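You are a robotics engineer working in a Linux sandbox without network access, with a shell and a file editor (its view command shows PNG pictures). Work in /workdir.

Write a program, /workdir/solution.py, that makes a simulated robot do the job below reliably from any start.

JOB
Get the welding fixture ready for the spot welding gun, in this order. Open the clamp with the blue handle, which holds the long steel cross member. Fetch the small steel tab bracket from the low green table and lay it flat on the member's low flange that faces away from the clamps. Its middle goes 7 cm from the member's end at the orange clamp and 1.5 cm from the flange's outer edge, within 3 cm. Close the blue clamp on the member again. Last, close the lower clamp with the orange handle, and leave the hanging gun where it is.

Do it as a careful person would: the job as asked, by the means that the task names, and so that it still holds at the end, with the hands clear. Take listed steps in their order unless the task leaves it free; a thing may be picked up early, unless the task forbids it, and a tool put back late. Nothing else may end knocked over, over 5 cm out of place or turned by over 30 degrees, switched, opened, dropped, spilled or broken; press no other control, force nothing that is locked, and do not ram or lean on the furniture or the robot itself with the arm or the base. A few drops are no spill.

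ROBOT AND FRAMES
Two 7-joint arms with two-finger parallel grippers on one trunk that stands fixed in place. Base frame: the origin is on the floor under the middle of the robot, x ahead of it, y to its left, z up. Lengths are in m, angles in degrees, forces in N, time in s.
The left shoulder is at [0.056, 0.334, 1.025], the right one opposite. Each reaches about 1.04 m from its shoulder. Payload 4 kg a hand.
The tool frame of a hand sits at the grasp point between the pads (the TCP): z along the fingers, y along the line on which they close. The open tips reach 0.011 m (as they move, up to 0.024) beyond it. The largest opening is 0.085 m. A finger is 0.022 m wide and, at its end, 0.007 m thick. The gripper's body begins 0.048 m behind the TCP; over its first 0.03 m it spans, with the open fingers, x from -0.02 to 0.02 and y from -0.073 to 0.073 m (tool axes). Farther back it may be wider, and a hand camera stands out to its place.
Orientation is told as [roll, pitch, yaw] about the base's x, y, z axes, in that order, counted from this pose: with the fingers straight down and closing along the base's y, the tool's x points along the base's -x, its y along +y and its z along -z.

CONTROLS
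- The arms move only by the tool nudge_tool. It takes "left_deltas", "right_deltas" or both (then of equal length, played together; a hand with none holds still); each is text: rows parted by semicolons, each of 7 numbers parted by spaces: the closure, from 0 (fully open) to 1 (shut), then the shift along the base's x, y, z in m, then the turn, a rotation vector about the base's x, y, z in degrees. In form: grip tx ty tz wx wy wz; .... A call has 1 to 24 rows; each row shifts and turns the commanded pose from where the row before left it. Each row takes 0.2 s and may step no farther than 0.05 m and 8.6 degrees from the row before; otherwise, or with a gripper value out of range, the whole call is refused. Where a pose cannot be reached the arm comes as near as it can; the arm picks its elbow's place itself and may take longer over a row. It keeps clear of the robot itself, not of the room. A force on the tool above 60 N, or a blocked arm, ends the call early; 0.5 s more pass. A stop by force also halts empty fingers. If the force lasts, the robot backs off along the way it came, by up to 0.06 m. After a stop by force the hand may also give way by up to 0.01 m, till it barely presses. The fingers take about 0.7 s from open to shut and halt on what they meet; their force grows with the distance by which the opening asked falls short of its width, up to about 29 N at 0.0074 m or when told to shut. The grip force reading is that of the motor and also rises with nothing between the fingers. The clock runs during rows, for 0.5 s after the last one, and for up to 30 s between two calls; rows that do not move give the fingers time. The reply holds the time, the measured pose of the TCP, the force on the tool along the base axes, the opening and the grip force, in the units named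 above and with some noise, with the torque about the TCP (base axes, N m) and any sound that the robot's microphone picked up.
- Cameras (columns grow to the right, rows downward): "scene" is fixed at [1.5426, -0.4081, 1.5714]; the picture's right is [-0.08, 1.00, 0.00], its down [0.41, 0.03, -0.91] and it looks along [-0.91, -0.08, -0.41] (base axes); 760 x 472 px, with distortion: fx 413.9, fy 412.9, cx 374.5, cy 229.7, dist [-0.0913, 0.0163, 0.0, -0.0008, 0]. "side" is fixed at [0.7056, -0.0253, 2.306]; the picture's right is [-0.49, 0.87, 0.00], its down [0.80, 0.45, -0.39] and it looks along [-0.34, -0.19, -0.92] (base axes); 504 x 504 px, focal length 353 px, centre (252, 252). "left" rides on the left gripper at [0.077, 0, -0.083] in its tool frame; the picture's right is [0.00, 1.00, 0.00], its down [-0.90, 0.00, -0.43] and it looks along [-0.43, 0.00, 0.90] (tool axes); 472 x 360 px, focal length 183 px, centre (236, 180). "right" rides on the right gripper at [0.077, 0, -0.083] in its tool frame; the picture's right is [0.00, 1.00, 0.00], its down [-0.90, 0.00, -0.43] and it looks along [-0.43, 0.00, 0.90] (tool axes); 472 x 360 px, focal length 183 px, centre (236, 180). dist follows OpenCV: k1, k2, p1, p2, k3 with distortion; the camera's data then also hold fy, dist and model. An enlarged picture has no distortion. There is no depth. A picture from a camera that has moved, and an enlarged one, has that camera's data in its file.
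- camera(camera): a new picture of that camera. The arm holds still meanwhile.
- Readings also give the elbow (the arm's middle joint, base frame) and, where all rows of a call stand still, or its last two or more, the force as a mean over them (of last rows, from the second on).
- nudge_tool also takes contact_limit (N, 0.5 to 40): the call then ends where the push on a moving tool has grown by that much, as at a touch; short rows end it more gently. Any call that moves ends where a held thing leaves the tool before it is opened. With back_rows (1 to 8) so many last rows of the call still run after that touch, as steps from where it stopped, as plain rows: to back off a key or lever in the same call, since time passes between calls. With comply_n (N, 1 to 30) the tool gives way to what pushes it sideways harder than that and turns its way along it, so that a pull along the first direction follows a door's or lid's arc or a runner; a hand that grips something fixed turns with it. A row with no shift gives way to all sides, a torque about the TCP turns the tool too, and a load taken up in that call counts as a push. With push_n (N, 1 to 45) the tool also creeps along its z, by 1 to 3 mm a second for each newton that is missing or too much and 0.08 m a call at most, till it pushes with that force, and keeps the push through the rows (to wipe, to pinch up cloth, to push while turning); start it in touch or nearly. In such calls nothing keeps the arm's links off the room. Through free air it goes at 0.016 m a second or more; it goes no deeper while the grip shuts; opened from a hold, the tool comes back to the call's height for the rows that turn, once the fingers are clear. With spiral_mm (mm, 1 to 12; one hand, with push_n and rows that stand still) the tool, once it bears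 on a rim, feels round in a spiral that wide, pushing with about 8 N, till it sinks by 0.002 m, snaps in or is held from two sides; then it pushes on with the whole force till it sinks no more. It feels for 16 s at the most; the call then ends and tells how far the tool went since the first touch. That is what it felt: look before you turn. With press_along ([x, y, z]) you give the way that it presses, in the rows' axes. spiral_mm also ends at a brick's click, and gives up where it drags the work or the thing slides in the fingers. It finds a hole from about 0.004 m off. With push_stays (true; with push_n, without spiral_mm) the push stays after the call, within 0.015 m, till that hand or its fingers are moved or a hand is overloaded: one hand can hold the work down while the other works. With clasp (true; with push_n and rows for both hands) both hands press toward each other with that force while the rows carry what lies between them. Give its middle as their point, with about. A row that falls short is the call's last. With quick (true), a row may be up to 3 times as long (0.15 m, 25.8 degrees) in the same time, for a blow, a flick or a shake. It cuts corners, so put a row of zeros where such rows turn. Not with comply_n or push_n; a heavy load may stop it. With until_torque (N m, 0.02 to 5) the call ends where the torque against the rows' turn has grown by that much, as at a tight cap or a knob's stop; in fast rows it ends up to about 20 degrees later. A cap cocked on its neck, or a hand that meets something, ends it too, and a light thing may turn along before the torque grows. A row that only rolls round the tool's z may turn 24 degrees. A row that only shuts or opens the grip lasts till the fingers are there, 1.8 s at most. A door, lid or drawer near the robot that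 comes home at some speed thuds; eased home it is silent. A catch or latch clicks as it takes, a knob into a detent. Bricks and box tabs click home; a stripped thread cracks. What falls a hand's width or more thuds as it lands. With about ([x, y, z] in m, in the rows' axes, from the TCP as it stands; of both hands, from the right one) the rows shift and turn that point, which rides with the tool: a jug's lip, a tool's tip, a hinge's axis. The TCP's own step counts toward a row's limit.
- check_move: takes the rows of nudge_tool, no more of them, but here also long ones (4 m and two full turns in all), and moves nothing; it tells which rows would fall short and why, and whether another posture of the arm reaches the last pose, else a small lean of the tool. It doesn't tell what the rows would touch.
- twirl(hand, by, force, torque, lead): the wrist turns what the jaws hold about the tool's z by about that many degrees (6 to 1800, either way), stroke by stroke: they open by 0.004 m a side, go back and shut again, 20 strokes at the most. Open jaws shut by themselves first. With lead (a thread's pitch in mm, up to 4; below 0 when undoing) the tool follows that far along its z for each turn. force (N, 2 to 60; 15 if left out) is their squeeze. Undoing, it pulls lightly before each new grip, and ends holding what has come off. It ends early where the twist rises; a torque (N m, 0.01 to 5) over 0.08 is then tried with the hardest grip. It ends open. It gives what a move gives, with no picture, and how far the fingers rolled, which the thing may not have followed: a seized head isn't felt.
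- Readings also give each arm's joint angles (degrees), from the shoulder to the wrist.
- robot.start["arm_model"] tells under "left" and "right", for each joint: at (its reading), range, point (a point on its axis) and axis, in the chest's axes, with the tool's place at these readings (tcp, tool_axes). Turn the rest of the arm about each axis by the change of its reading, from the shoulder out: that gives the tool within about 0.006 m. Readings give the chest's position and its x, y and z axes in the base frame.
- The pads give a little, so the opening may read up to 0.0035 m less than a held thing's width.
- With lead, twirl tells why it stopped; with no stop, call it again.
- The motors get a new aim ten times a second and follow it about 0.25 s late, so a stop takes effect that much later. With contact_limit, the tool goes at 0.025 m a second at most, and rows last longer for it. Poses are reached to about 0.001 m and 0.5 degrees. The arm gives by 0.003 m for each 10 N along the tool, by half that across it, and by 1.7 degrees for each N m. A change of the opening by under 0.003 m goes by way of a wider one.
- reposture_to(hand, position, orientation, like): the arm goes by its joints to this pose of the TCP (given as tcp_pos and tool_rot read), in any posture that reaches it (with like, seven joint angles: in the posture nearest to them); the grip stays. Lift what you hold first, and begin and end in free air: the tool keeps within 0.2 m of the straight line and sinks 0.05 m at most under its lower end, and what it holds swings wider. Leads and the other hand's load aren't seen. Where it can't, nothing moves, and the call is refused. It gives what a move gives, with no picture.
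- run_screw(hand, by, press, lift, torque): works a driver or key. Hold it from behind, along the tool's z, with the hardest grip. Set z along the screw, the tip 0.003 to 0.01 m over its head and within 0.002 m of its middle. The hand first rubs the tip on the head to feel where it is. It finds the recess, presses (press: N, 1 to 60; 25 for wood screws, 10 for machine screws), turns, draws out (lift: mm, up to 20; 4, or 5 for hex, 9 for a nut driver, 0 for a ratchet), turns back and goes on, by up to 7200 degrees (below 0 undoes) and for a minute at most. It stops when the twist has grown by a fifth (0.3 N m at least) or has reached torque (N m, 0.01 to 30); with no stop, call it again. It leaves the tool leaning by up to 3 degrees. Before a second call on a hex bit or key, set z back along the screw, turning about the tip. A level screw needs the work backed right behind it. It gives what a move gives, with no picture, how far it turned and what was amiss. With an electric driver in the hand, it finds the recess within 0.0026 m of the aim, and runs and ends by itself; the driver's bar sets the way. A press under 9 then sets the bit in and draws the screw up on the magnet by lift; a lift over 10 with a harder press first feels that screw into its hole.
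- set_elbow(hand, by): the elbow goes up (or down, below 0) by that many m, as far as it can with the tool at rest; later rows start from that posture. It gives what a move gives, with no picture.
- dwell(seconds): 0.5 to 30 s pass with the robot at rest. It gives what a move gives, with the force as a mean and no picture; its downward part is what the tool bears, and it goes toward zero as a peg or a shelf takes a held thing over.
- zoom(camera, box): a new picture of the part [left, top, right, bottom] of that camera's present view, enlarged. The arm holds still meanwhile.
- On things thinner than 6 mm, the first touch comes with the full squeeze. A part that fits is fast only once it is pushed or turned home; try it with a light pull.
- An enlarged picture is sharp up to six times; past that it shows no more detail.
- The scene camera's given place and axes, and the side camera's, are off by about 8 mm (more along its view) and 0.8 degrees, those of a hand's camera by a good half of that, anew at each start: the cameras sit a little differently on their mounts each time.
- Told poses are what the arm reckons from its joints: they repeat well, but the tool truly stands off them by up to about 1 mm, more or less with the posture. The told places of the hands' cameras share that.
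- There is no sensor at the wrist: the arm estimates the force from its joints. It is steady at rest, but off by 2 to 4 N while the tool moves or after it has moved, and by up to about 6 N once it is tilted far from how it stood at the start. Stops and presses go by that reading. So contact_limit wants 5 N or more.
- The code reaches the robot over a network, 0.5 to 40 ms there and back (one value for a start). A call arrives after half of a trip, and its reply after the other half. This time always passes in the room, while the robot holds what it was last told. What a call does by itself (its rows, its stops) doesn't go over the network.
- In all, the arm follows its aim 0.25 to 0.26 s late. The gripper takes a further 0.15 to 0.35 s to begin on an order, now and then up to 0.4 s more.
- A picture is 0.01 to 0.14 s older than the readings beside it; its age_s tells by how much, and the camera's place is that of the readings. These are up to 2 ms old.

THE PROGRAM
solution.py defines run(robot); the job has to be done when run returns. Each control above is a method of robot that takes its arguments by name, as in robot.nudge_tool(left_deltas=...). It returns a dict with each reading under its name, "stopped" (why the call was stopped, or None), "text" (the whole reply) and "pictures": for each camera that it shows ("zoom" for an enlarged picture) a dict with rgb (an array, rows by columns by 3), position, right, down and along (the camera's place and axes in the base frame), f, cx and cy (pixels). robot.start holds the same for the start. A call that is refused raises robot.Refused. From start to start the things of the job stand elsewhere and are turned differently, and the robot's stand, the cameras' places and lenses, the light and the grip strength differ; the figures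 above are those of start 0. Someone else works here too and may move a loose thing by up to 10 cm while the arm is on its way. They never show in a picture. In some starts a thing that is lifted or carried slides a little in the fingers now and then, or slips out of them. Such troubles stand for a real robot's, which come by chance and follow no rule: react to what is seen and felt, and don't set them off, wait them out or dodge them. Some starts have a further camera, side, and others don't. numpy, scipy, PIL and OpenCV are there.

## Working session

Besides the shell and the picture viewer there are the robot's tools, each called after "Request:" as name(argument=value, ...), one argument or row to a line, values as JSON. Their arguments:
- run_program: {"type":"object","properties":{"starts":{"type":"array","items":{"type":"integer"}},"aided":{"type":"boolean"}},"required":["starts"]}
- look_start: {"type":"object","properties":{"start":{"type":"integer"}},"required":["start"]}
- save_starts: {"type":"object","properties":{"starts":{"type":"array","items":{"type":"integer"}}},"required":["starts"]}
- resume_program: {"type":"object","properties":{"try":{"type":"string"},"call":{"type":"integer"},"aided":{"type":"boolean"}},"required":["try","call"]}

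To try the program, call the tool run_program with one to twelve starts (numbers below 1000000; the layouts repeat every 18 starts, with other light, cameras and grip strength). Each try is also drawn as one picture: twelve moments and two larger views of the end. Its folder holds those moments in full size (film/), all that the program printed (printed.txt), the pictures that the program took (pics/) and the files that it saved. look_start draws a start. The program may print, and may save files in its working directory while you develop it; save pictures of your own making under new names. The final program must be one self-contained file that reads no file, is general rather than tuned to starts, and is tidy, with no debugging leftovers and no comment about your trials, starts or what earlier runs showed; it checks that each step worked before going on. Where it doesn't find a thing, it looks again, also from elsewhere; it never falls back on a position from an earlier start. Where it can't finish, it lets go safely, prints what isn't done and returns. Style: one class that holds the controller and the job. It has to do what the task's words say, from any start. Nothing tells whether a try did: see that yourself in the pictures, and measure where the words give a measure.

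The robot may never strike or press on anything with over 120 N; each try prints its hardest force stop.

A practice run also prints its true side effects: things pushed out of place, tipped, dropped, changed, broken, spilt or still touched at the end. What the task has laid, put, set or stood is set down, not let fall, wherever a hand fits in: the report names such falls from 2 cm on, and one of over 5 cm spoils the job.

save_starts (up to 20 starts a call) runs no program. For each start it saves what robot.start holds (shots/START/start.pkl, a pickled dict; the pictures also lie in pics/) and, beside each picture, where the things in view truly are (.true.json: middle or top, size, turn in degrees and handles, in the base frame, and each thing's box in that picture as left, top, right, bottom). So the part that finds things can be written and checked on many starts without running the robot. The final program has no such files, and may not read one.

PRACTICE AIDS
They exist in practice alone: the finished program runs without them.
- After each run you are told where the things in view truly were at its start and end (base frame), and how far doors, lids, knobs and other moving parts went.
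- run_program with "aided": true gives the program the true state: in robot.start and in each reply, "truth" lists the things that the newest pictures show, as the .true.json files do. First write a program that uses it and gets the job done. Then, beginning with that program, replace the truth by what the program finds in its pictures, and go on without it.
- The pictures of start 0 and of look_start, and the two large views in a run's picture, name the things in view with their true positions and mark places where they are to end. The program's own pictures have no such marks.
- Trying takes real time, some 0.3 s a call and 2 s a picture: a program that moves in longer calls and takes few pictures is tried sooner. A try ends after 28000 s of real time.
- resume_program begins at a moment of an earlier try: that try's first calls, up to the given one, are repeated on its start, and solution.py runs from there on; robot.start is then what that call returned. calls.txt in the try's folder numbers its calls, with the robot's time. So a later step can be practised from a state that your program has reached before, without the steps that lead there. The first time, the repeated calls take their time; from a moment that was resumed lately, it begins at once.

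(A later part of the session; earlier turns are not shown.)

```bash
cd /workdir/dev && cat final.sh build.sh && wc -l p*.py && cat p1_head.py p2_motion.py
```

```text
cd /workdir/dev; for p in p1_head.py p2_motion.py p3_vision.py p4_job.py; do cat $p; echo; done | grep -v "self\.note(" | python3 -c "
import sys,re
s=sys.stdin.read().rstrip('\n')+'\n'
s=re.sub(r'\n{3,}(    )',r'\n\n\1',s)
open('../solution.py','w').write(s)"
python3 -c "import sys; sys.path.insert(0,'..'); import solution"
cd /workdir/dev; cat p1_head.py p2_motion.py p3_vision.py p4_job.py p9_log.py > ../solution.py; python3 -c "import sys; sys.path.insert(0,'..'); import solution"
  184 p1_head.py
  305 p2_motion.py
  420 p3_vision.py
  247 p4_job.py
  155 p4_old.py
   84 p9_aided.py
   21 p9_chaos.py
   16 p9_exp.py
   10 p9_fallback.py
   41 p9_log.py
    3 p9_noside.py
 1486 total
"""Gets the welding fixture ready: blue clamp open, bracket on the flange, both clamps shut.

Poses are 4 x 4 matrices and angles are in degrees, joint angles in radians. The fixture's
frame has its origin on the floor under the blue clamp's pivot, x from that clamp toward the
cross member and y along the member toward the orange clamp. Only the dimensions of the
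equipment are known beforehand; where it stands is measured in the pictures.
"""
import itertools
from collections import namedtuple

import cv2
import numpy as np
from scipy import ndimage, optimize
from scipy.spatial.transform import Rotation


def shift(x=0.0, y=0.0, z=0.0):
    pose = np.eye(4)
    pose[:3, 3] = x, y, z
    return pose


def turn(axes, angles):
    pose = np.eye(4)
    pose[:3, :3] = Rotation.from_euler(axes, angles, degrees=True).as_matrix()
    return pose


def offset(step):
    """The pose made of a shift and a rotation vector."""
    pose = shift(*step[:3])
    pose[:3, :3] = Rotation.from_rotvec(step[3:], degrees=True).as_matrix()
    return pose


def step_between(a, b):
    """The shift and the rotation vector, in base axes, that lead from pose a to pose b."""
    spin = Rotation.from_matrix(b[..., :3, :3] @ np.swapaxes(a[..., :3, :3], -1, -2))
    return np.concatenate([b[..., :3, 3] - a[..., :3, 3], spin.as_rotvec(degrees=True)], -1)


def heading(pose):
    return np.degrees(np.arctan2(pose[1, 0], pose[0, 0]))


def apply(pose, points):
    return np.asarray(points) @ pose[:3, :3].T + pose[:3, 3]


def outline(corners, spacing):
    """Points along a polyline, away from its corners, each followed by the line's direction."""
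    rows = []
    for a, b in zip(np.array(corners), np.array(corners[1:])):
        count = max(1, round(np.linalg.norm(b - a) / spacing))
        rows += [np.r_[a + (b - a) * (k + 1) / (count + 1), (b - a) / np.linalg.norm(b - a)] for k in range(count)]
    return np.array(rows)


inv, norm = np.linalg.inv, np.linalg.norm
DOWN = turn("y", 180)
ALL_ROUND = np.array([turn("z", yaw) for yaw in range(0, 360, 6)])

# A clamp's handle points along its hinge's z when shut and opens by a turn about the hinge's y.
# The hand comes from one of the sides, counted round the handle, and leans away from the handle's
# line; the loose sides will do only where the toggle does not resist.
CLAMPS = {
    "blue": {"hinge": shift(0, 0, 1.19) @ turn("z", 180), "sleeve": (0.091, 0.166),
             "hold": 0.148, "push": 40, "arm": 0.13, "spindle": 0.085,
             "sides": (-105, -90, 90, 105), "loose sides": (150, 180, 210),
             "leans": ((35, 48, 62, 75, 88), (35, 48, 62, 75, 88))},
    "orange": {"hinge": shift(0.013, 0.265, 0.876) @ turn("z", 90), "sleeve": (0.078, 0.143),
               "hold": 0.120, "push": 12, "arm": 0.085, "spindle": 0.03,
               "sides": (-30, 0, 30), "loose sides": (),
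               "leans": ((-20, 0, 20, 45, 60, 72, 85), (-60, -45, -30, -15, 5))},
}
SHUT, OPEN = 0.0, 88.0
SLEEVE_RADIUS = 0.013

# The bracket's frame is under the middle of its plate, with x toward the upright tab.
LENGTH, WIDTH, HEIGHT, SHEET = 0.070, 0.032, 0.022, 0.003
TAB = shift(LENGTH / 2 - SHEET / 2)
HOLE = np.array([(-0.0185 + 0.0042 * np.cos(a), 0.0042 * np.sin(a), 0, -np.sin(a), np.cos(a), 0)
                 for a in np.arange(12) * np.pi / 6])
CORNERS = np.array([(x, y, z) for x, z in ((-LENGTH / 2, 0), (LENGTH / 2, 0), (LENGTH / 2, HEIGHT))
                    for y in (-WIDTH / 2, WIDTH / 2)])
FACE = np.array([(x, y, SHEET) for x in np.linspace(-0.03, 0.02, 8) for y in (-0.01, 0.01)])

# Heights and places in the fixture's frame.
TABLE_TOP, FLANGE_TOP = 0.58, 1.068
MEMBER_END, FLANGE_EDGE = 0.20, 0.205
GOAL = np.array([FLANGE_EDGE - 0.015, MEMBER_END - 0.07, FLANGE_TOP])
HOIST = (0.36, 0.28, 1.16)             # the way up from the table bends toward this point
HOVER = 0.03                           # height from which the bracket is lowered by feel
OPEN_SPOT = (0.29, 0.21, TABLE_TOP)    # a place on the table with room for a new grasp

# Edges of the member, with the bright steel on their left as seen from above.
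MEMBER = np.vstack([
    outline([(0.168, -0.12, 1.068), (0.205, -0.12, 1.068)], 0.008),
    outline([(0.205, -0.12, 1.068), (0.205, 0.20, 1.068)], 0.016),
    outline([(0.205, 0.20, 1.068), (0.168, 0.20, 1.068)], 0.008),
    outline([(0.092, 0.20, 1.068), (0.055, 0.20, 1.068)], 0.008),
    outline([(0.055, 0.20, 1.068), (0.055, -0.12, 1.068)], 0.016),
    outline([(0.157, 0.20, 1.102), (0.103, 0.20, 1.102)], 0.008),
    outline([(0.103, -0.12, 1.102), (0.157, -0.12, 1.102)], 0.008)])
CROWN = np.vstack([outline([(0.159, -0.12, 1.102), (0.159, 0.20, 1.102)], 0.016),
                   outline([(0.101, 0.20, 1.102), (0.101, -0.12, 1.102)], 0.016)])

# The stretch of the table's plane that is searched for the bracket.
TABLE_GRID = np.stack(np.broadcast_arrays(*np.mgrid[0.06:0.48:0.002, -0.34:0.36:0.002], TABLE_TOP), -1)

# How far edges are sought in the last rounds of a fit, and how freely the bracket's pose may give.
FINE = (0.008, 0.004, 0.003)
RESTING = np.array([0.01, 0.01, 0.0005, 0.3, 0.3, 10])
GRIPPED = np.array([0.001, 0.002, 0.002, 2, 1, 1])

# Boxes to keep out of, as x, y and z ranges: the cell in the fixture's frame, the trunk in the base's.
CELL = np.array([
    (0.04, 0.215, -0.13, 0.21, 0.99, 1.068),     # flanges and their rests
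    (0.10, 0.16, -0.12, 0.20, 1.06, 1.103),      # crown of the member
    (0.122, 0.138, -0.08, 0.16, 1.10, 1.123),    # locating pins
    (-0.15, 0.12, -0.09, 0.17, 0.72, 1.01),      # body of the fixture
    (-0.10, 0.06, -0.04, 0.10, 0.0, 0.72),       # its post
    (-0.045, 0.045, -0.04, 0.055, 1.0, 1.21),    # foot of the blue clamp
    (-0.11, 0.06, 0.14, 0.235, 0.74, 0.86),      # block under the orange clamp
    (-0.025, 0.055, 0.20, 0.35, 0.72, 0.76),     # shelf of the orange clamp
    (-0.02, 0.045, 0.235, 0.325, 0.75, 0.90),    # foot of the orange clamp
    (0.10, 0.41, -0.33, 0.29, 0.0, TABLE_TOP),   # green table
    (-0.16, 0.52, 0.61, 2.6, 0.0, 0.88),         # rack: lower shelves
    (0.0, 0.42, 0.61, 1.3, 0.8, 1.08),           # rack: tote
    (-0.14, 0.50, 0.67, 2.6, 1.22, 1.45),        # rack: upper shelf
    (0.03, 0.45, 0.70, 2.6, 1.3, 1.75),          # rack: crates
    (-0.19, -0.09, 0.78, 0.90, 0.0, 1.58),       # rack: post
    (0.40, 0.56, -0.10, 0.11, 0.93, 2.2),        # gun: cable
    (0.36, 1.3, -0.45, 0.0, 0.8, 1.3),           # gun: body
    (0.14, 0.45, -0.48, -0.21, 0.95, 1.25),      # gun: electrodes
    (0.6, 1.0, -0.1, 0.15, 0.0, 1.3),            # gun: hoses
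    (-0.47, -0.30, -0.82, -0.63, 0.0, 0.85),     # switch post
    (-2.5, -0.89, -1.5, 2.6, 0.0, 0.68),         # conveyor: lower deck
    (-2.5, -1.12, -1.5, 2.6, 0.0, 1.0),          # conveyor: upper deck
])
TRUNK = np.array([
    (-0.08, 0.17, -0.45, 0.45, 0.68, 0.745),     # shoulder plate
    (-0.11, 0.11, -0.11, 0.11, 0.0, 0.70),       # pedestal
    (-0.09, -0.01, -0.04, 0.04, 0.74, 1.55),     # mast
    (-0.12, 0.06, -0.11, 0.11, 1.48, 1.63),      # head
])
AMPLE = 0.045      # clearance beyond which more is of no use
LOOKOUT = 1.33     # height from which a hand looks round

# Balls (x, y, z, radius) that cover the wrist, the hand's body and its cameras, in the tool frame.
HAND = np.array(
    [(0, 0, z, 0.041) for z in (-0.27, -0.235, -0.2, -0.165, -0.135, -0.11)]
    + [(0.056, y, -0.143, 0.02) for y in (-0.032, 0, 0.032)]
    + [(0, y, -0.072, 0.022) for y in (-0.05, -0.018, 0.018, 0.05)]
    + [(0.082, 0, -0.092, 0.021), (-0.042, 0, -0.088, 0.025)])
HAND_CAMERA = shift(0.077, 0, -0.083) @ turn("y", -25.5) @ turn("z", 90)
STROKE, FINGERTIP = 0.085, 0.024
HANDS = ("left", "right")

# A way to pinch the bracket's tab: by its faces, or across its width. The hand leans about the line
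# on which the fingers close. It may also rock and twist against that line: the shutting fingers
# then turn the bracket till it is held as if both were zero.
Grasp = namedtuple("Grasp", "across lean flip rock twist")


class FixtureJob:
    """Controls the arm that stands nearest to the fixture and does the job with it."""

    def __init__(self, robot):
        self.robot = robot
        self.state = robot.start
        self.random = np.random.default_rng(1)
        self.hand = None
        self.fixture = None                             # the fixture's pose in the base frame
        self.doubt = 0.0                                # how uncertain its place is
        self.views = []                                 # the pictures that it was fitted to
        self.mounts = {}                                # how each camera stands off its given pose
        self.angles = {"blue": SHUT, "orange": OPEN}    # how the handles stand
        self.opening = STROKE                           # the opening asked of the fingers
        self.load = None                                # the held bracket's pose in the tool frame
        self.clutter = np.zeros((0, 4))                 # balls that cover things on the table
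        self.balked = []                                # postures that the arm did not get into


    # ---- The arm's model ----

    def chain(self, joints, hand=None):
        """For each row of joint angles: a point and the axis of every joint, and the tool's pose."""
        model = self.robot.start["arm_model"][hand or self.hand]
        count = len(joints)
        spin = np.tile(np.transpose(self.robot.start["chest axes"]), (count, 1, 1))
        place = np.tile(self.robot.start["chest position"], (count, 1))
        points, axes = np.empty((2, count, 7, 3))
        for j, change in enumerate((joints - np.radians(model["at"])).T):
            point, axis = np.array(model["point"][j]), model["axis"][j] / norm(model["axis"][j])
            points[:, j], axes[:, j] = spin @ point + place, spin @ axis
            spin = spin @ Rotation.from_rotvec(np.outer(change, axis)).as_matrix()
            place = points[:, j] - spin @ point
        tool = np.tile(np.eye(4), (count, 1, 1))
        tool[:, :3, :3] = spin @ np.transpose(model["tool_axes"])
        tool[:, :3, 3] = spin @ model["tcp"] + place
        return points, axes, tool

    def limits(self):
        """The joints' ranges, with the third narrowed to one of the shoulder's two mirror postures."""
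        ranges = np.array(self.robot.start["arm_model"][self.hand]["range"])
        ranges[2] = -115, 115
        return np.radians(ranges).T

    def solve(self, joints, targets, rounds):
        """Moves each posture to its target by the least joint motion; also tells which arrive."""
        for _ in range(rounds):
            points, axes, tool = self.chain(joints)
            error = step_between(tool, targets)
            error[:, 3:] = np.radians(error[:, 3:]) * 0.3
            jacobian = np.concatenate([np.cross(axes, tool[:, None, :3, 3] - points), axes * 0.3], 2)
            square = jacobian.transpose(0, 2, 1) @ jacobian + 1e-4 * np.eye(6)
            change = (jacobian @ np.linalg.solve(square, error[..., None]))[..., 0]
            joints = joints + change / np.maximum(1, abs(change).max(1, keepdims=True) / 0.5)
        return joints, norm(error, axis=1) < 0.002

    def balls(self, joints, hand=None):
        """Centres and radii of balls that cover the arm, the hand, the fingers and their load."""
        points, axes, tool = self.chain(joints, hand)
        shoulder, elbow, wrist = points[:, 1], points[:, 3], points[:, 5]
        arm = [(shoulder - [0, 0, drop], 0.055) for drop in (0.24, 0.16, 0.08, 0.0)]
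        arm += [(shoulder + (elbow - shoulder) * part, 0.052) for part in np.linspace(0.15, 0.85, 6)]
        arm += [(elbow + axes[:, 3] * side, 0.052) for side in (-0.025, 0.025)]
        arm += [(elbow + (wrist - elbow) * part, 0.056 - 0.015 * part) for part in np.linspace(0.15, 0.85, 6)]
        arm += [(wrist + axes[:, 5] * side, 0.041) for side in (-0.022, 0.022)]
        half = self.opening / 2
        finger = [(0.03 + half / 2, -0.045, 0.022), (0.012 + half, -0.026, 0.019),
                  (0.005 + half, -0.004, 0.013), (0.003 + half, 0.013, 0.012)]
        own = np.vstack([HAND, [(0, side * y, z, r) for y, z, r in finger for side in (-1, 1)]])
        if self.load is not None and hand is None:
            plate = apply(self.load, [(x, 0, 0.004) for x in (-0.024, 0, 0.024)])
            own = np.vstack([own, np.c_[plate, np.full(3, 0.02)]])
        carried = own[:, :3] @ tool[:, :3, :3].transpose(0, 2, 1) + tool[:, None, :3, 3]
        centres = np.concatenate([np.stack([centre for centre, _ in arm], 1), carried], 1)
        return centres, np.r_[[radius for _, radius in arm], own[:, 3]]

    def round_obstacles(self, working):
        """Balls that cover the idle arm, the table's clutter and the clamps not being worked."""
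        idle = "left" if self.hand == "right" else "right"
        centres, radii = self.balls(np.radians([self.state[idle + "_joint angles"]]), idle)
        found = [np.c_[centres[0], radii + 0.02][::2], self.clutter]
        for name, clamp in CLAMPS.items():
            if name != working:
                parts = [(0, 0, z) for z in np.linspace(0.03, clamp["sleeve"][1] - 0.01, 6)]
                parts += [(-x, 0, 0.01) for x in np.linspace(0.04, clamp["arm"], 4)]
                parts += [(-clamp["arm"], 0, -z) for z in np.linspace(0.02, clamp["spindle"], 3)]
                parts = apply(self.handle_frame(name, self.angles[name]), parts)
                found.append(np.c_[parts, np.full(len(parts), 0.018 + self.doubt)])
        return np.vstack(found)

    def clearance(self, joints, obstacles, fingers=True):
        """For each posture, the arm's least distance from the cell and from the robot itself."""
        def from_boxes(centres, radii, boxes):
            square = 0.0
            for k in range(3):
                values = centres[..., k, None]
                square = square + np.maximum(np.maximum(boxes[:, 2 * k] - values, values - boxes[:, 2 * k + 1]), 0) ** 2
            return (np.sqrt(square.min(2)) - radii).min(1)

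        def from_balls(centres, radii, others, sizes):
            square = ((centres ** 2).sum(-1)[..., None] + (others ** 2).sum(-1)[..., None, :]
                      - 2 * centres @ np.swapaxes(others, -1, -2))
            return ((np.sqrt(abs(square)) - sizes).min(2) - radii).min(1)

        centres, radii = self.balls(joints)
        if not fingers:
            # At work the fingers are meant to touch, and the knuckles need no room to spare.
            knuckles = 20 + len(HAND)
            centres = centres[:, :knuckles + 4]
            radii = np.r_[radii[:knuckles], radii[knuckles:knuckles + 4] - 0.025]
        moving, sizes = centres[:, 5:], radii[5:]
        return np.min([from_boxes(apply(inv(self.fixture), moving), sizes + self.doubt, CELL),
                       from_boxes(moving, sizes + 0.015, TRUNK),
                       from_balls(moving, sizes, obstacles[:, :3], obstacles[:, 3]),
                       from_balls(centres[:, 18:], radii[18:] + 0.02, centres[:, :10], radii[:10])], 0)

    def ease(self, joints):
        """For each posture, how far it lies within those that the robot takes when asked to.

        These have the elbow raised, on its own side and not behind the trunk, and no upturned hand.
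        """
        points, _, tool = self.chain(joints)
        upper, span = points[:, 3] - points[:, 1], points[:, 5] - points[:, 1]
        bend = upper - span * ((upper * span).sum(1) / (span * span).sum(1))[:, None]
        return np.min([bend[:, 2], np.maximum(upper[:, 2] - 0.23, bend[:, 2] - 0.55 * norm(bend, axis=1)),
                       points[:, 3, 1] * np.sign(points[:, 1, 1]) - 0.12, points[:, 3, 0] + 0.14,
                       0.01 - 0.2 * tool[:, 2, 2]], 0)

    # ---- Planning ----

    def rehearse(self, paths, which, seeds, working, least):
        """Follows the tool paths numbered in which from postures near the seeds.

        Returns a row for each that gets through: the path's number, the least clearance,
        the least slack to the joints' limits and the first posture.
        """
        low, high = self.limits()
        obstacles = self.round_obstacles(working)
        joints = first = (self.solve(seeds, paths[which, 0], 25)[0] + np.pi) % (2 * np.pi) - np.pi
        gap, slack = np.full(len(which), AMPLE), np.where(self.ease(first) > 0, 0.35, 0)
        for k in range(paths.shape[1]):
            before = joints
            joints, good = self.solve(joints, paths[which, k], 3)
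            slack = np.minimum(slack, np.minimum(joints - low - [0, 0, 0, 0.25, 0, 0, 0], high - joints).min(1))
            good &= (slack > 0.06) & (abs(joints - before).max(1) < 0.5)
            if good.any():
                gap[good] = np.minimum(gap[good], self.clearance(joints[good], obstacles, fingers=not working))
            which, first, joints, gap, slack = (a[good & (gap > least)] for a in (which, first, joints, gap, slack))
            if not len(which):
                return np.zeros((0, 10))
        return np.c_[which, gap, slack, first][self.ease(joints) > -0.02]

    def plan(self, paths, costs, working=None, least=0.01):
        """Picks the tool path, and the posture to begin it in, that keeps the whole arm clearest."""
        paths, found = np.array(paths), np.zeros((0, 10))
        which = np.repeat(np.arange(len(paths)), max(8, 1500 // len(paths)))
        for _ in range(4):
            seeds = self.random.uniform(*self.limits(), (len(which), 7))
            parents = self.random.choice(np.vstack([self.joints(), found[:, 3:]]), len(seeds[::2]))
            seeds[::2] = self.random.normal(parents, 0.25 if len(found) else 0.5)
            found = np.vstack([found, self.rehearse(paths, which, seeds, working, least)])
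            if (found[:, 1] == AMPLE).sum() > 20:
                break
        if not len(found):
            return None
        number, gap, slack, first = found[:, 0].astype(int), found[:, 1], found[:, 2], found[:, 3:]
        wrist_flips = first[:, 5] * self.joints()[5] < 0
        effort = 0.25 * norm(first - self.joints(), axis=1) + 0.6 * wrist_flips + np.array(costs)[number]
        effort += sum(3 * (norm((first - posture)[:, :4], axis=1) < 0.4) for posture in self.balked)
        best = (100 * gap + 3 * slack - effort).argmax()
        self.note("plan", len(found), "gap", gap[best].round(3), "slack", slack[best].round(2), np.degrees(first[best]).round())
        return number[best], first[best]

    def can_follow(self, path):
        """Tells whether the arm, as it stands now, can follow a tool path without touching anything."""
        low, high = self.limits()
        joints = np.vstack(list(itertools.accumulate(path, lambda last, pose: self.solve(last, pose[None], 4)[0],
                                                     initial=self.joints()[None])))
        return (((low < joints) & (joints < high)).all()
                and self.clearance(joints, self.round_obstacles(None), fingers=False).min() > 0.002)

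    def route(self, goal):
        """Postures that lead to the goal in straight, clear joint moves (two growing trees), or None."""
        start = self.joints()
        low, high = self.limits()
        obstacles = self.round_obstacles(None)
        ends = np.array([start, goal])
        at_ends = self.clearance(ends, obstacles) - 0.004
        least_ease = min(self.ease(ends).min(), 0) - 0.02

        def advance(a, b, room):
            steps = np.linspace(a, b, int(abs(b - a).max() / 0.035) + 2)
            needed = np.minimum(room, (at_ends + 0.06 * norm(steps[:, None] - ends, axis=2)).min(1))
            blocked = np.flatnonzero((self.clearance(steps, obstacles) < needed) | (self.ease(steps) < least_ease))
            return (steps[max(blocked[0] - 3, 0)], False) if len(blocked) else (b, True)

        def grow(tree, target, room):
            branch = min(tree, key=lambda nodes: norm(nodes[-1] - target))
            reached, arrived = advance(branch[-1], target, room)
            tree.append(branch + [reached])
            return arrived

        def search(room):
            trees = [[start]], [[goal]]
            for k in range(300):
                if k % 4 < 2:
                    sample = self.random.normal(ends.mean(0), 0.4 + abs(goal - start) / 2)
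                else:
                    sample = self.random.normal(trees[k % 2][self.random.integers(k)][-1], 0.3)
                grow(trees[k % 2], np.clip(sample, low + 0.1, high - 0.1), room)
                if grow(trees[1 - k % 2], trees[k % 2][-1][-1], room):
                    return shorten(trees[0][-1] + trees[1][-1][-2::-1], room)
            return None

        def shorten(nodes, room):
            for _ in range(4):
                dense = [q for a, b in zip(nodes, nodes[1:]) for q in np.linspace(a, b, 4)[:-1]] + nodes[-1:]
                nodes, at = [dense[0]], 0
                while at < len(dense) - 1:
                    at = next((k for k in range(len(dense) - 1, at + 1, -1)
                               if advance(dense[at], dense[k], room)[1]), at + 1)
                    nodes.append(dense[at])
                nodes.reverse()
            return nodes

        for room in (0.05, 0.035, 0.02):
            if advance(start, goal, room)[1]:
                return [start, goal]
            found = [nodes for nodes in (search(room) for _ in range(3)) if nodes]
            if found:
                return min(found, key=lambda nodes: norm(np.diff(nodes, axis=0), axis=1).sum())
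        return None

    # ---- Moving ----

    def read(self, name):
        return np.array(self.state[f"{self.hand}_{name}"])

    def joints(self):
        return np.radians(self.read("joint angles"))

    def tool(self):
        return shift(*self.read("tcp_pos")) @ turn("xyz", self.read("tool_rot")) @ DOWN

    def is_at(self, pose):
        return norm(self.read("tcp_pos") - pose[:3, 3]) < 0.005

    def stands_at(self, posture):
        points = self.chain(np.array([self.joints(), posture]))[0]
        return norm(points[0] - points[1], axis=1).max() < 0.03

    def hop(self, goal):
        """Moves by the joints toward a posture, as far as one call will go.

        Returns the share of the way done, or 0 where the arm did not end as asked.
        """
        start = self.joints()
        for share in np.arange(10, 0, -1) / 10:
            way = np.linspace(start, start + share * (goal - start), 12)
            poses = self.chain(way)[2]
            places = poses[:, :3, 3]
            bulge = norm(places - np.linspace(places[0], places[-1], 12), axis=1).max()
            dip = places[[0, -1], 2].min() - places[:, 2].min()
            straight_wrist = share < 1 and abs(way[-1, 5]) < 0.3
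            if bulge > 0.15 or dip > 0.035 or straight_wrist:
                continue
            angles = Rotation.from_matrix((poses[-1] @ DOWN)[:3, :3]).as_euler("xyz", degrees=True)
            try:
                self.state = self.robot.reposture_to(hand=self.hand, position=places[-1].tolist(),
                                                     orientation=angles.tolist(), like=np.degrees(way[-1]).tolist())
            except self.robot.Refused:
                self.note("HOP", self.hand, np.degrees(way[[0, -1]]).round(1).tolist())
                continue
            self.note("HOP", self.hand, np.degrees([*way[[0, -1]], self.joints()]).round(1).tolist())
            self.note(" rep", self.state["t"], share, np.degrees(self.joints() - way[-1]).round(), self.state["stopped"])
            return share if self.stands_at(way[-1]) and not self.state["stopped"] else 0
        return 0

    def reach(self, posture):
        """Moves straight by the joints, in as many calls as it takes; tells whether the arm got there."""
        for _ in range(12):
            share = self.hop(posture)
            if share in (0, 1):
                break
        return share == 1

    def travel(self, goal):
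        """Takes the arm through free air into a posture; tells whether it got there."""
        for _ in range(2):
            nodes = self.route(goal)
            if nodes and all(map(self.reach, nodes[1:])):
                return True
            self.note("MARK travel failed", bool(nodes))
            if not nodes or self.state["stopped"]:
                break
        self.balked.append(goal)
        return False

    def follow(self, poses, start=None, pace=0.02, **options):
        """Leads the tool through poses at pace metres a row; tells whether it got through without a stop."""
        start = self.tool() if start is None else start
        rows = []
        for step in map(step_between, [start, *poses], poses):
            count = int(max(norm(step[:3]) / pace, norm(step[3:]) / 6)) + 1
            rows += [(1 - self.opening / STROKE, *step / count)] * count
        for k in range(0, len(rows), 24):
            text = "; ".join(" ".join(f"{value:.5f}" for value in row) for row in rows[k:k + 24])
            self.state = self.robot.nudge_tool(**{self.hand + "_deltas": text}, **options)
            self.note(" nudge", self.state["t"], apply(inv(self.fixture), self.read("tcp_pos")).round(4), "F", self.read("force"), "w", self.read("grip_width"), self.read("grasp_force"), "gap", self.clearance(self.joints()[None], self.round_obstacles(None)[:20], False).round(3), [l for l in self.state["text"].split("\n") if not l.startswith(("left", "right", "chest", "t:"))])
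            aim = start[:3, 3] + np.sum(rows[:k + 24], 0)[1:4]
            if self.state["stopped"] or norm(self.read("tcp_pos") - aim) > 0.03:
                self.note("" if self.state["stopped"] else "MARK short")
                return False
        return True

    def grip(self, opening):
        """Sets the fingers and returns the opening at which they come to rest."""
        self.opening = opening
        self.follow([self.tool()] * 4)
        return float(self.read("grip_width"))

    def handle_frame(self, name, angle):
        return self.fixture @ CLAMPS[name]["hinge"] @ turn("y", angle)
```

```bash
cd /workdir/dev && cat p3_vision.py
```

```text
    # ---- Pictures ----

    def make_view(self, camera, picture):
        """Adds the camera's pose, a grey image and the masks of the two colours to a picture."""
        pose = shift(*picture["position"])
        pose[:3, :3] = np.transpose([picture[axis] for axis in ("right", "down", "along")])
        rgb = cv2.GaussianBlur(np.asarray(picture["rgb"], np.float32), (0, 0), 0.8)
        neutral = (rgb.min(2) > 0.65 * rgb.max(2)) & (rgb.max(2) < 250)
        cast = rgb[neutral].sum(0) + 1
        hue, saturation, value = cv2.split(cv2.cvtColor(rgb * (cast.mean() / cast), cv2.COLOR_RGB2HSV))
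        self.mounts.setdefault(camera, np.zeros(6))
        return dict(picture, camera=camera, pose=pose, grey=rgb.mean(2), angles=dict(self.angles),
                    orange=(abs(hue - 18) < 12) & (saturation > 0.45) & (value > 60),
                    blue=(abs(hue - 210) < 17) & (saturation > 0.28) & (saturation * value > 11))

    def camera_pose(self, view):
        return view["pose"] @ offset(self.mounts[view["camera"]])

    def project(self, view, points):
        """The pixels of points in the base frame."""
        x, y, z = np.moveaxis(apply(inv(self.camera_pose(view)), points), -1, 0)
        x, y = x / np.maximum(z, 1e-3), y / np.maximum(z, 1e-3)
        if view.get("dist") is not None:
            k1, k2, p1, p2, k3 = view["dist"]
            square = np.minimum(x * x + y * y, 3)
            scale = 1 + square * (k1 + square * (k2 + square * k3)) + 2 * (p1 * y + p2 * x)
            x, y = x * scale + p2 * square, y * scale + p1 * square
        return np.stack([view["f"] * x + view["cx"], view.get("fy", view["f"]) * y + view["cy"]], -1)

    def shoot(self, camera, points=None, margin=15):
        """A new picture, enlarged around the given points."""
        view = self.make_view(camera, self.robot.start["pictures"][camera])
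        size = np.array(view["grey"].shape[::-1])
        if points is not None:
            if camera == self.hand:
                view["pose"] = self.tool() @ HAND_CAMERA
            pixels = self.project(view, points)
            low, high = pixels.min(0) - margin, pixels.max(0) + margin
            extent = size * max(((high - low) / size).max(), 0.18)
            if extent[0] < 0.95 * size[0]:
                corner = np.clip((low + high - extent) / 2, 0, size - extent)
                reply = self.robot.zoom(camera=camera, box=[int(v) for v in (*corner, *corner + extent)])
                return self.make_view(camera, reply["pictures"]["zoom"])
        return self.make_view(camera, self.robot.camera(camera=camera)["pictures"][camera])

    def pixels_per_metre(self, view, point):
        return view["f"] / max(apply(inv(self.camera_pose(view)), point)[2], 0.05)

    def in_sight(self, eye, points):
        """Tells which points no part of the fixture hides from the eye, both in the fixture's frame."""
        boxes = CELL[:9].reshape(-1, 3, 2) + [0.004, -0.004]
        along = (boxes - points[:, None, :, None]) / (eye - points + 1e-9)[:, None, :, None]
        return ~(np.maximum(along.min(3).max(2), 0) < np.minimum(along.max(3).min(2), 1)).any(1)

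    def edge_pixels(self, view, poses, edges):
        """For each pose of a thing, the pixels of its edge points and the edges' directions there."""
        spins = poses[:, :3, :3].transpose(0, 2, 1)
        points = edges[:, :3] @ spins + poses[:, None, :3, 3]
        pixels = self.project(view, points)
        along = self.project(view, points + 0.001 * edges[:, 3:] @ spins) - pixels
        return pixels, along / (norm(along, axis=-1, keepdims=True) + 1e-9)

    def edge_support(self, view, poses, edges, tolerance, contrast):
        """For each pose and edge point, how well (0 to 1) the picture shows an edge running that way."""
        dx, dy = (cv2.Sobel(view["grey"], cv2.CV_32F, k, 1 - k, scale=1 / 8) for k in (1, 0))
        maps = []
        for angle in np.arange(12) * np.pi / 12:
            across = abs(dy * np.cos(angle) - dx * np.sin(angle))
            along = abs(dx * np.cos(angle) + dy * np.sin(angle))
            strength = np.maximum(across - 1.5 * along, 0) / (across + contrast)
            maps.append(ndimage.gaussian_filter(ndimage.maximum_filter(strength, int(tolerance) | 1), tolerance / 2))
        pixels, along = self.edge_pixels(view, poses, edges)
        layer = np.round(np.arctan2(along[..., 1], along[..., 0]) * 12 / np.pi) % 12
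        return ndimage.map_coordinates(np.array(maps), [layer, pixels[..., 1], pixels[..., 0]], order=0)

    def trace_edges(self, view, pose, edges, reach, bright_left):
        """Seeks each edge point within reach pixels; rows of point, normal, found pixel and weight."""
        (pixels,), (along,) = self.edge_pixels(view, pose[None], edges)
        normal = along[:, ::-1] * [1, -1]
        steps = np.arange(-reach - 1, reach + 1.01, 0.25)
        places = (pixels[:, None, None] + steps[:, None, None] * normal[:, None, None]
                  + np.arange(-2, 3)[:, None] * along[:, None, None])
        profile = ndimage.map_coordinates(view["grey"], [places[..., 1], places[..., 0]], order=1, cval=np.nan)
        slope = np.nan_to_num(4 * ndimage.gaussian_filter1d(profile.mean(2), 2.5, order=1, mode="nearest"))
        slope = slope if bright_left else abs(slope)
        best = (slope * np.exp(-0.3 * (steps / reach) ** 2)).argmax(1)
        found = (slope[np.arange(len(edges)), best] > (6 if bright_left else 2)) & (abs(steps[best]) < reach)
        return np.c_[edges[:, :3], normal, pixels + steps[best, None] * normal, np.full(len(edges), 0.7)][found]

    def misfit(self, view, pose, marks):
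        """The weighted distances, in pixels, between marks and where the pose puts them."""
        return ((self.project(view, apply(pose, marks[:, :3])) - marks[:, 5:7]) * marks[:, 3:5]).sum(1) * marks[:, 7]

    # ---- Finding the fixture ----

    def sleeve_points(self, name, angle):
        """Points round both ends of a handle's coloured sleeve."""
        ring = [(SLEEVE_RADIUS * np.cos(a), SLEEVE_RADIUS * np.sin(a), z)
                for z in CLAMPS[name]["sleeve"] for a in np.arange(12) * np.pi / 6]
        return apply(self.handle_frame(name, angle), ring)

    def sleeve_outline(self, view, name, angle):
        return cv2.convexHull(self.project(view, self.sleeve_points(name, angle)).astype(np.float32))

    def handle_marks(self, view, name, reach):
        """Marks from the patch of colour within reach metres that matches a handle's sleeve."""
        middle = self.sleeve_points(name, view["angles"][name]).mean(0)
        moments = cv2.moments(self.sleeve_outline(view, name, view["angles"][name]))
        area = max(moments["m00"], 1.0)
        _, _, stats, centres = cv2.connectedComponentsWithStats(view[name].astype(np.uint8))
        away = centres - [moments["m10"] / area, moments["m01"] / area]
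        distance = norm(away, axis=1) / self.pixels_per_metre(view, middle)
        whole = (stats[:, :2] > 0).all(1) & (stats[:, :2] + stats[:, 2:4] < view["grey"].shape[::-1]).all(1)
        fits = whole & (abs(np.log(stats[:, 4] / area + 1e-9)) < 0.35) & (distance < reach)
        if not fits.any():
            return np.zeros((0, 8))
        pixel = self.project(view, middle) + away[np.where(fits, distance, np.inf).argmin()]
        return np.array([np.r_[apply(inv(self.fixture), middle), normal, pixel, 1.5] for normal in np.eye(2)])

    def member_edges(self, eye):
        """The member's edges that show against the room from an eye in the fixture's frame."""
        edges = MEMBER[self.in_sight(eye, MEMBER[:, :3])]
        beyond = (CROWN[:, 0] - eye[0]) * CROWN[:, 4] > 1.6 * (eye[2] - CROWN[:, 2])
        return np.vstack([edges, CROWN[beyond & self.in_sight(eye, CROWN[:, :3])]])

    def fit_fixture(self, reaches):
        """Fits the fixture's pose and the cameras' mounts to all views kept so far.

        Returns how well the newest view agrees: the share of the member's edges that it shows
        in their places, plus a quarter for each handle.
        """
        cameras = sorted({view["camera"] for view in self.views})
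        spread = np.concatenate([np.repeat([0.005, 0.5] if camera in HANDS else [0.01, 0.8], 3) for camera in cameras])

        def errors(values):
            self.fixture = shift(*values[:3]) @ turn("z", values[3])
            self.mounts.update(zip(cameras, values[4:].reshape(-1, 6).copy()))
            seen = np.concatenate([self.misfit(view, self.fixture, view["marks"]) for view in self.views])
            return np.r_[seen / (1 + (seen * 0.002 / reach) ** 2) ** 0.35, values[2] / 0.005, values[4:] / spread,
                         (values[:4] - first[:4]) / [0.2, 0.2, 0.2, 20]]

        mounts = [self.mounts[camera] for camera in cameras]
        values = first = np.concatenate([self.fixture[:3, 3], [heading(self.fixture)], *mounts])
        view = self.views[-1]
        for reach in reaches:
            handles = np.vstack([self.handle_marks(view, name, 3 * reach) for name in CLAMPS])
            edges = self.member_edges((inv(self.fixture) @ self.camera_pose(view))[:3, 3])
            scale = self.pixels_per_metre(view, apply(self.fixture, GOAL))
            traced = self.trace_edges(view, self.fixture, edges, max(reach * scale, 2.5), True)
            view["marks"] = handles if reach > 0.02 else np.vstack([handles, traced])
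            result = optimize.least_squares(errors, values, x_scale=np.r_[0.01, 0.01, 0.01, 1, spread], max_nfev=15)
            values = result.x
            errors(values)
        lever = np.radians(np.cross([0, 0, 1], self.fixture[:3, :3] @ GOAL))
        effect = np.c_[np.eye(3), lever]
        self.doubt = np.sqrt(np.trace(effect @ inv(result.jac.T @ result.jac)[:4, :4] @ effect.T))
        agreeing = (abs(self.misfit(view, self.fixture, handles)).reshape(-1, 2).max(1) < 0.008 * scale).sum()
        return (abs(self.misfit(view, self.fixture, traced)) < 1.2).sum() / max(len(edges), 1) + 0.25 * agreeing

    def guess_fixture(self, view):
        """Likely poses of the fixture, best first: each puts the orange handle on an orange patch."""
        def cover(name, heights):
            frames = poses @ CLAMPS[name]["hinge"] @ turn("y", self.angles[name])
            pixels = self.project(view, frames[:, None, :3, 3] + frames[:, None, :3, 2] * np.c_[heights])
            return ndimage.map_coordinates(soft[name], [pixels[..., 1], pixels[..., 0]], order=1).mean(1)

        eye = self.camera_pose(view)
        clamp = CLAMPS["orange"]
        middle = apply(clamp["hinge"] @ turn("y", self.angles["orange"]), (0, 0, np.mean(clamp["sleeve"])))
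        lens = np.array([[view["f"], 0, view["cx"]], [0, view.get("fy", view["f"]), view["cy"]], [0, 0, 1]])
        headings = np.array([turn("z", yaw) @ shift(*-middle) for yaw in range(0, 360, 2)])
        _, _, stats, centres = cv2.connectedComponentsWithStats(view["orange"].astype(np.uint8))
        poses = []
        for area, centre in zip(stats[1:, 4], centres[1:]):
            ray = np.r_[cv2.undistortPoints(centre[None, None], lens, view.get("dist"))[0, 0], 1]
            for depth in np.geomspace(0.15, 3.5, 260):
                point = apply(eye, ray * depth)
                if abs(point[2] - middle[2]) < 0.03 + 0.035 * depth and 4e-4 < area * (depth / view["f"]) ** 2 < 4e-3:
                    poses.append(shift(*point) @ headings)
        if not poses:
            return []
        poses = np.concatenate(poses)
        soft = {name: ndimage.gaussian_filter(view[name].astype(float), 1.5) for name in CLAMPS}
        score = 4 * self.edge_support(view, poses, np.vstack([MEMBER, CROWN])[::2], 2, 12).mean(1)
        for name, clamp in CLAMPS.items():
            low, high = clamp["sleeve"]
            score += cover(name, np.linspace(low + 0.006, high - 0.006, 4)) - cover(name, [low - 0.02, high + 0.02])
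        guesses = []
        for _ in range(6):
            guesses.append(poses[score.argmax()])
            score[norm(poses[:, :3, 3] - guesses[-1][:3, 3], axis=1) < 0.06] = -np.inf
        return guesses

    def landmarks(self):
        return np.vstack([apply(self.fixture, MEMBER[::4, :3])]
                         + [self.sleeve_points(name, angle)[::3] for name, angle in self.angles.items()])

    def add_view(self, view, reaches, guesses):
        """Fits the fixture with one more view, from each guess, and keeps the best fit if the view bears it out.

        A fit that ends far from the first guess has to be all the better.
        """
        views, mounts = self.views, self.mounts
        outcomes = [(0.75, self.fixture, self.doubt, mounts, views)]
        for guess in guesses:
            self.fixture, self.mounts, self.views = guess, dict(mounts), views + [dict(view)]
            quality = self.fit_fixture(reaches + FINE)
            strayed = norm(self.fixture[:3, 3] - guesses[0][:3, 3]) > 0.07
            outcomes.append((quality - 0.3 * strayed, self.fixture, self.doubt, self.mounts, self.views))
        _, self.fixture, self.doubt, self.mounts, self.views = max(outcomes, key=lambda outcome: outcome[0])
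        self.note("view", view["camera"], [round(float(o[0]), 2) for o in outcomes[1:]], round(self.doubt, 4))
        return self.views is not views

    def spot_fixture(self, view):
        """Tries to find the fixture in one camera's view and confirms it in an enlarged picture."""
        guesses = self.guess_fixture(view)
        if not guesses:
            return False
        self.fixture = guesses[0]
        return self.add_view(self.shoot(view["camera"], self.landmarks(), 25), (0.02, 0.015), guesses)

    def scan_for_fixture(self):
        """Looks round with the hands' cameras: each hand rises, tips forward and rolls where it stands."""
        for hand in HANDS:
            self.hand = hand
            lookout = turn("y", -35) @ self.tool()
            lookout[:3, 3] = *self.read("tcp_pos")[:2], LOOKOUT
            self.follow([lookout], contact_limit=10)
            way = -np.sign(self.joints()[6]) * (self.chain(self.joints()[None])[1][0, 6] @ self.tool()[:3, 2])
            for _ in range(6):
                if self.spot_fixture(self.shoot(hand)):
                    return True
                self.follow([self.tool() @ turn("z", 45 * way)], contact_limit=10)
        return False

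    def aim_camera(self, targets, eyes, points, avoid=()):
        """Brings the hand's camera to one of the eyes so that it shows the points clear of the fingers.

        It aims between the targets and prefers a pose unlike the camera poses in avoid.
        """
        view = self.make_view(self.hand, self.robot.start["pictures"][self.hand])
        paths, costs = [], []
        for eye, roll in itertools.product(apply(self.fixture, eyes), range(0, 360, 20)):
            rays = np.array(targets) - eye
            x, y, z = (rays / norm(rays, axis=1, keepdims=True)).mean(0)
            aim = turn("ZYZ", [np.degrees(np.arctan2(y, x)), np.degrees(np.arctan2(np.hypot(x, y), z)), roll])
            paths.append([shift(*eye) @ aim @ shift(*-HAND_CAMERA[:3, 3])])
            view["pose"] = paths[-1][0] @ HAND_CAMERA
            slopes = (self.project(view, points) - [view["cx"], view["cy"]]) / view["f"]
            hidden = ((abs(slopes[:, 0]) > 1.15) | (abs(slopes[:, 1] + 0.42) > 0.46)).mean()
            # An error of the camera's mount stays unnoticed along any axis that all its poses share.
            shared = np.linalg.svd(np.mean([*avoid, view["pose"]], 0)[:3, :3])[1]
            costs.append(30 * hidden + 10 * norm(shared / np.sqrt(51 - 50 * shared ** 2)))
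        keep = np.argsort(costs + self.random.uniform(0, 0.01, len(costs)))[:200]
        chosen = self.plan(np.array(paths)[keep], np.array(costs)[keep], least=0.02)
        return chosen is not None and self.travel(chosen[1])

    def view_fixture(self, avoid=()):
        """Moves the hand's camera over the fixture and takes a picture of member and handles."""
        targets = [self.sleeve_points(name, angle).mean(0) for name, angle in self.angles.items()]
        eyes = list(itertools.product((-0.24, -0.12, 0.0, 0.12, 0.24), (0.22, 0.32, 0.42), (1.32, 1.42)))
        self.aim_camera(2 * targets + [apply(self.fixture, GOAL)], eyes, self.landmarks(), avoid)
        return self.shoot(self.hand, self.landmarks(), 15 + 1000 * self.doubt)

    def locate_fixture(self):
        """Finds the fixture from afar, chooses the arm, and measures it closely with that hand's camera."""
        pictures = self.robot.start["pictures"]
        fixed = [camera for camera in pictures if camera not in HANDS]
        if not (any(self.spot_fixture(self.make_view(camera, pictures[camera])) for camera in fixed)
                or any(self.spot_fixture(self.shoot(camera)) for camera in fixed) or self.scan_for_fixture()):
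            raise RuntimeError("no camera shows the fixture")
        for camera in fixed:
            if camera != self.views[0]["camera"]:
                self.add_view(self.shoot(camera, self.landmarks(), 35), (0.04, 0.02), [self.fixture])
        self.hand = "left" if apply(self.fixture, GOAL)[1] > 0 else "right"
        tried, good = [], 0
        for _ in range(6):
            view = self.view_fixture(tried)
            tried.append(view["pose"])
            good += (self.add_view(view, (0.03, 0.015), [self.fixture])
                     or self.add_view(view, (0.02, 0.015), [self.fixture] + self.guess_fixture(view)))
            if good == 4 or good >= 2 and self.doubt < 0.003:
                break
        if good < 2:
            raise RuntimeError("the hand's camera does not confirm where the fixture stands")

    def handle_angle(self, view, name):
        """The angle at which a handle's sleeve best covers a patch of its colour, or None."""
        _, labels, stats, _ = cv2.connectedComponentsWithStats(view[name].astype(np.uint8))
        angles = np.arange(SHUT - 4, OPEN + 6, 0.5)
        overlaps = []
        for angle in angles:
            shape = np.clip(self.sleeve_outline(view, name, angle), -4000, 4000)
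            inside = cv2.fillConvexPoly(np.zeros(labels.shape, np.uint8), np.int32(shape.round()), 1) > 0
            shared = np.bincount(labels[inside], minlength=len(stats))
            overlaps.append((shared / (stats[:, 4] + inside.sum() - shared))[1:].max(initial=0))
        self.note("angle", name, view["camera"], angles[np.argmax(overlaps)], round(max(overlaps), 2))
        return angles[np.argmax(overlaps)] if max(overlaps) > 0.65 else None

    def measure_handle(self, name, view):
        """Measures how a handle stands, in the given view or else from above the fixture."""
        tried = []
        while (angle := self.handle_angle(view, name)) is None:
            if len(tried) == 3:
                raise RuntimeError(f"the {name} handle cannot be seen")
            tried.append(view["pose"])
            view = self.view_fixture(tried)
        self.angles[name] = float(np.clip(angle, SHUT, OPEN))
        return self.angles[name]

    # ---- Finding the bracket ----

    def bracket_edges(self, view, pose):
        """The rims of the bracket's plate, hole and tab on the faces that are turned to the camera."""
        eye = (inv(pose) @ self.camera_pose(view))[:3, 3]
        x, y, z = LENGTH / 2 - SHEET * (eye[0] < LENGTH / 2), WIDTH / 2, SHEET * (eye[2] > 0)
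        plate = outline([(x, y, z), (-LENGTH / 2, y, z), (-LENGTH / 2, -y, z), (x, -y, z), (x, y, z)], 0.006)
        tab = outline([(x, y, z), (x, y, HEIGHT), (x, -y, HEIGHT), (x, -y, z)], 0.006)
        return np.vstack([HOLE + [0, 0, z, 0, 0, 0], plate, tab])

    def fit_bracket(self, view, poses, spread, edges=None):
        """Refines the best of some poses within a spread along its own axes; also gives its edge support."""
        scale = self.pixels_per_metre(view, poses[0][:3, 3])
        rough = self.bracket_edges(view, poses[0]) if edges is None else edges
        first = poses[self.edge_support(view, poses, rough, max(2, 0.002 * scale), 4).mean(1).argmax()]
        edges = self.bracket_edges(view, first) if edges is None else edges

        def errors(values):
            seen = self.misfit(view, first @ offset(values * spread), marks)
            return np.r_[seen / (1 + seen ** 2) ** 0.35, values]

        values = np.zeros(6)
        for reach in (0.003, 0.002, 0.0012):
            marks = self.trace_edges(view, first @ offset(values * spread), edges, max(2, reach * scale), False)
            values = optimize.least_squares(errors, values, max_nfev=20).x
        pose = first @ offset(values * spread)
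        blue = ndimage.map_coordinates(view["blue"].astype(float), self.project(view, apply(pose, FACE)).T[::-1], order=0)
        return pose, self.edge_support(view, pose[None], edges, max(3, 0.001 * scale), 4).mean() * (1 - blue.mean())

    def table_map(self, view, image, height):
        """An image redrawn as seen from straight above, for things at one height over the table."""
        pixels = self.project(view, apply(self.fixture, TABLE_GRID + [0, 0, height])).astype(np.float32)
        return cv2.remap(image.astype(np.float32), pixels, None, cv2.INTER_LINEAR)

    def note_clutter(self, view):
        """Takes the blue parts bin on the table as an obstacle."""
        rim = self.table_map(view, view["blue"], 0.06) > 0.5
        foot = ndimage.binary_dilation(ndimage.binary_fill_holes(self.table_map(view, view["blue"], 0.01) > 0.5), iterations=8)
        places = TABLE_GRID[::6, ::6][ndimage.binary_opening(rim & foot, iterations=2)[::6, ::6]]
        places = apply(self.fixture, places[::len(places) // 80 + 1] + [0, 0, 0.055])
        self.clutter = np.c_[places, np.full(len(places), 0.008)]

    def spot_bracket(self, view):
        """The bracket's pose on the table, sought round each bright patch; None if it is not in view."""
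        top = self.table_map(view, view["grey"] * ~view["blue"], 0.005)
        bright = ndimage.gaussian_filter(np.log(top + 30), 4) - ndimage.gaussian_filter(np.log(top + 30), 16)
        peaks = np.argwhere((bright == ndimage.maximum_filter(bright, 13)) & (bright > 0.03))
        around = np.array([shift(x, y) for x, y in itertools.product(np.arange(-0.021, 0.022, 0.003), repeat=2)])
        around = (around[:, None] @ ALL_ROUND).reshape(-1, 4, 4)
        fits = [self.fit_bracket(view, self.fixture @ shift(*TABLE_GRID[tuple(peak)]) @ around, RESTING)
                for peak in sorted(peaks, key=lambda peak: -bright[tuple(peak)])[:8]]
        pose, support = max(fits, key=lambda fit: fit[1], default=(None, 0))
        self.note("bracket", pose, sorted(round(float(f[1]), 2) for f in fits))
        return pose if support > 0.45 else None

    def find_on_table(self, middle, tried):
        """Looks down on a stretch of the table, from a place unlike those tried; the bracket's pose, or None."""
        eyes = list(itertools.product((0.18, 0.24, 0.3), (0.26, 0.32), (0.82, 0.88)))
        area = apply(self.fixture, list(itertools.product((0.16, 0.4), (middle - 0.1, middle + 0.09), [TABLE_TOP])))
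        self.aim_camera(area, eyes, area, tried)
        wide = self.shoot(self.hand)
        tried.append(wide["pose"])
        self.note_clutter(wide)
        return self.spot_bracket(self.shoot(self.hand, area, 25))

    def find_on_flange(self):
        """Looks down on the flange round the bracket's place; the bracket's pose, or None."""
        eyes = list(itertools.product((0.17, 0.21, 0.25), (0.16, 0.22, 0.28), (1.28, 1.33)))
        area = apply(self.fixture @ shift(*GOAL), list(itertools.product((-0.05, 0.05), (-0.11, 0.1), [0])))
        self.aim_camera(area, eyes, area)
        poses = [self.fixture @ shift(*GOAL) @ shift(x, y)
                 for x, y in itertools.product(np.arange(-0.015, 0.016, 0.003), np.arange(-0.09, 0.07, 0.003))]
        poses = (np.array(poses)[:, None] @ ALL_ROUND).reshape(-1, 4, 4)
        pose, support = self.fit_bracket(self.shoot(self.hand, area), poses, RESTING)
        self.note("bracket", pose, "flange", round(support, 2))
        return pose if support > 0.42 else None

    def find_bracket(self):
        """Seeks the bracket on the table and on the flange, from several places if need be."""
        tried = []
        for middle in (0.19, None, 0.19, 0.05, -0.1, None, 0.12):
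            pose = self.find_on_flange() if middle is None else self.find_on_table(middle, tried)
            if pose is not None:
                return pose
        raise RuntimeError("the bracket is not to be found")

    def look_near(self, expected):
        """A close look for the bracket where it is expected to lie; its pose, or None."""
        corners = list(itertools.product((-0.06, 0.06), (-0.035, 0.035), [0.01]))
        view = self.shoot(self.hand, apply(expected, corners), 10)
        steps = np.arange(-0.012, 0.013, 0.002)
        poses = [expected @ shift(x, y) @ turn("z", yaw) for x, y, yaw in itertools.product(steps, steps, range(-12, 13, 4))]
        pose, support = self.fit_bracket(view, np.array(poses), RESTING)
        self.note("bracket", pose, "near", round(support, 2))
        return pose if support > 0.42 else None

    def look_in_hand(self):
        """Measures how the bracket sits in the fingers, leaving out poses that would show it edge on."""
        held = self.tool() @ self.load
        view = self.shoot(self.hand, apply(held, list(itertools.product((-0.05, 0.05), (-0.03, 0.03), [0]))), 10)
        edges = self.bracket_edges(view, held)
        slides = itertools.product(np.arange(-0.012, 0.013, 0.002), np.arange(-0.012, 0.005, 0.002), range(-20, 21, 5), (-4, 0))
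        poses = np.array([held @ TAB @ shift(0, y, z) @ turn("XY", [roll, sag]) @ inv(TAB) for y, z, roll, sag in slides])
        eyes = (inv(poses) @ self.camera_pose(view))[:, :3, 3]
        facing = eyes[:, 2] / norm(eyes, axis=1)
        pose, support = self.fit_bracket(view, poses[facing >= min(0.33, facing.max())], GRIPPED, edges[edges[:, 0] < 0.015])
        self.note("bracket", pose, "in hand", round(support, 2), step_between(np.eye(4), inv(held) @ pose).round(3).tolist())
        if support > 0.5:
            self.load = inv(self.tool()) @ pose
```

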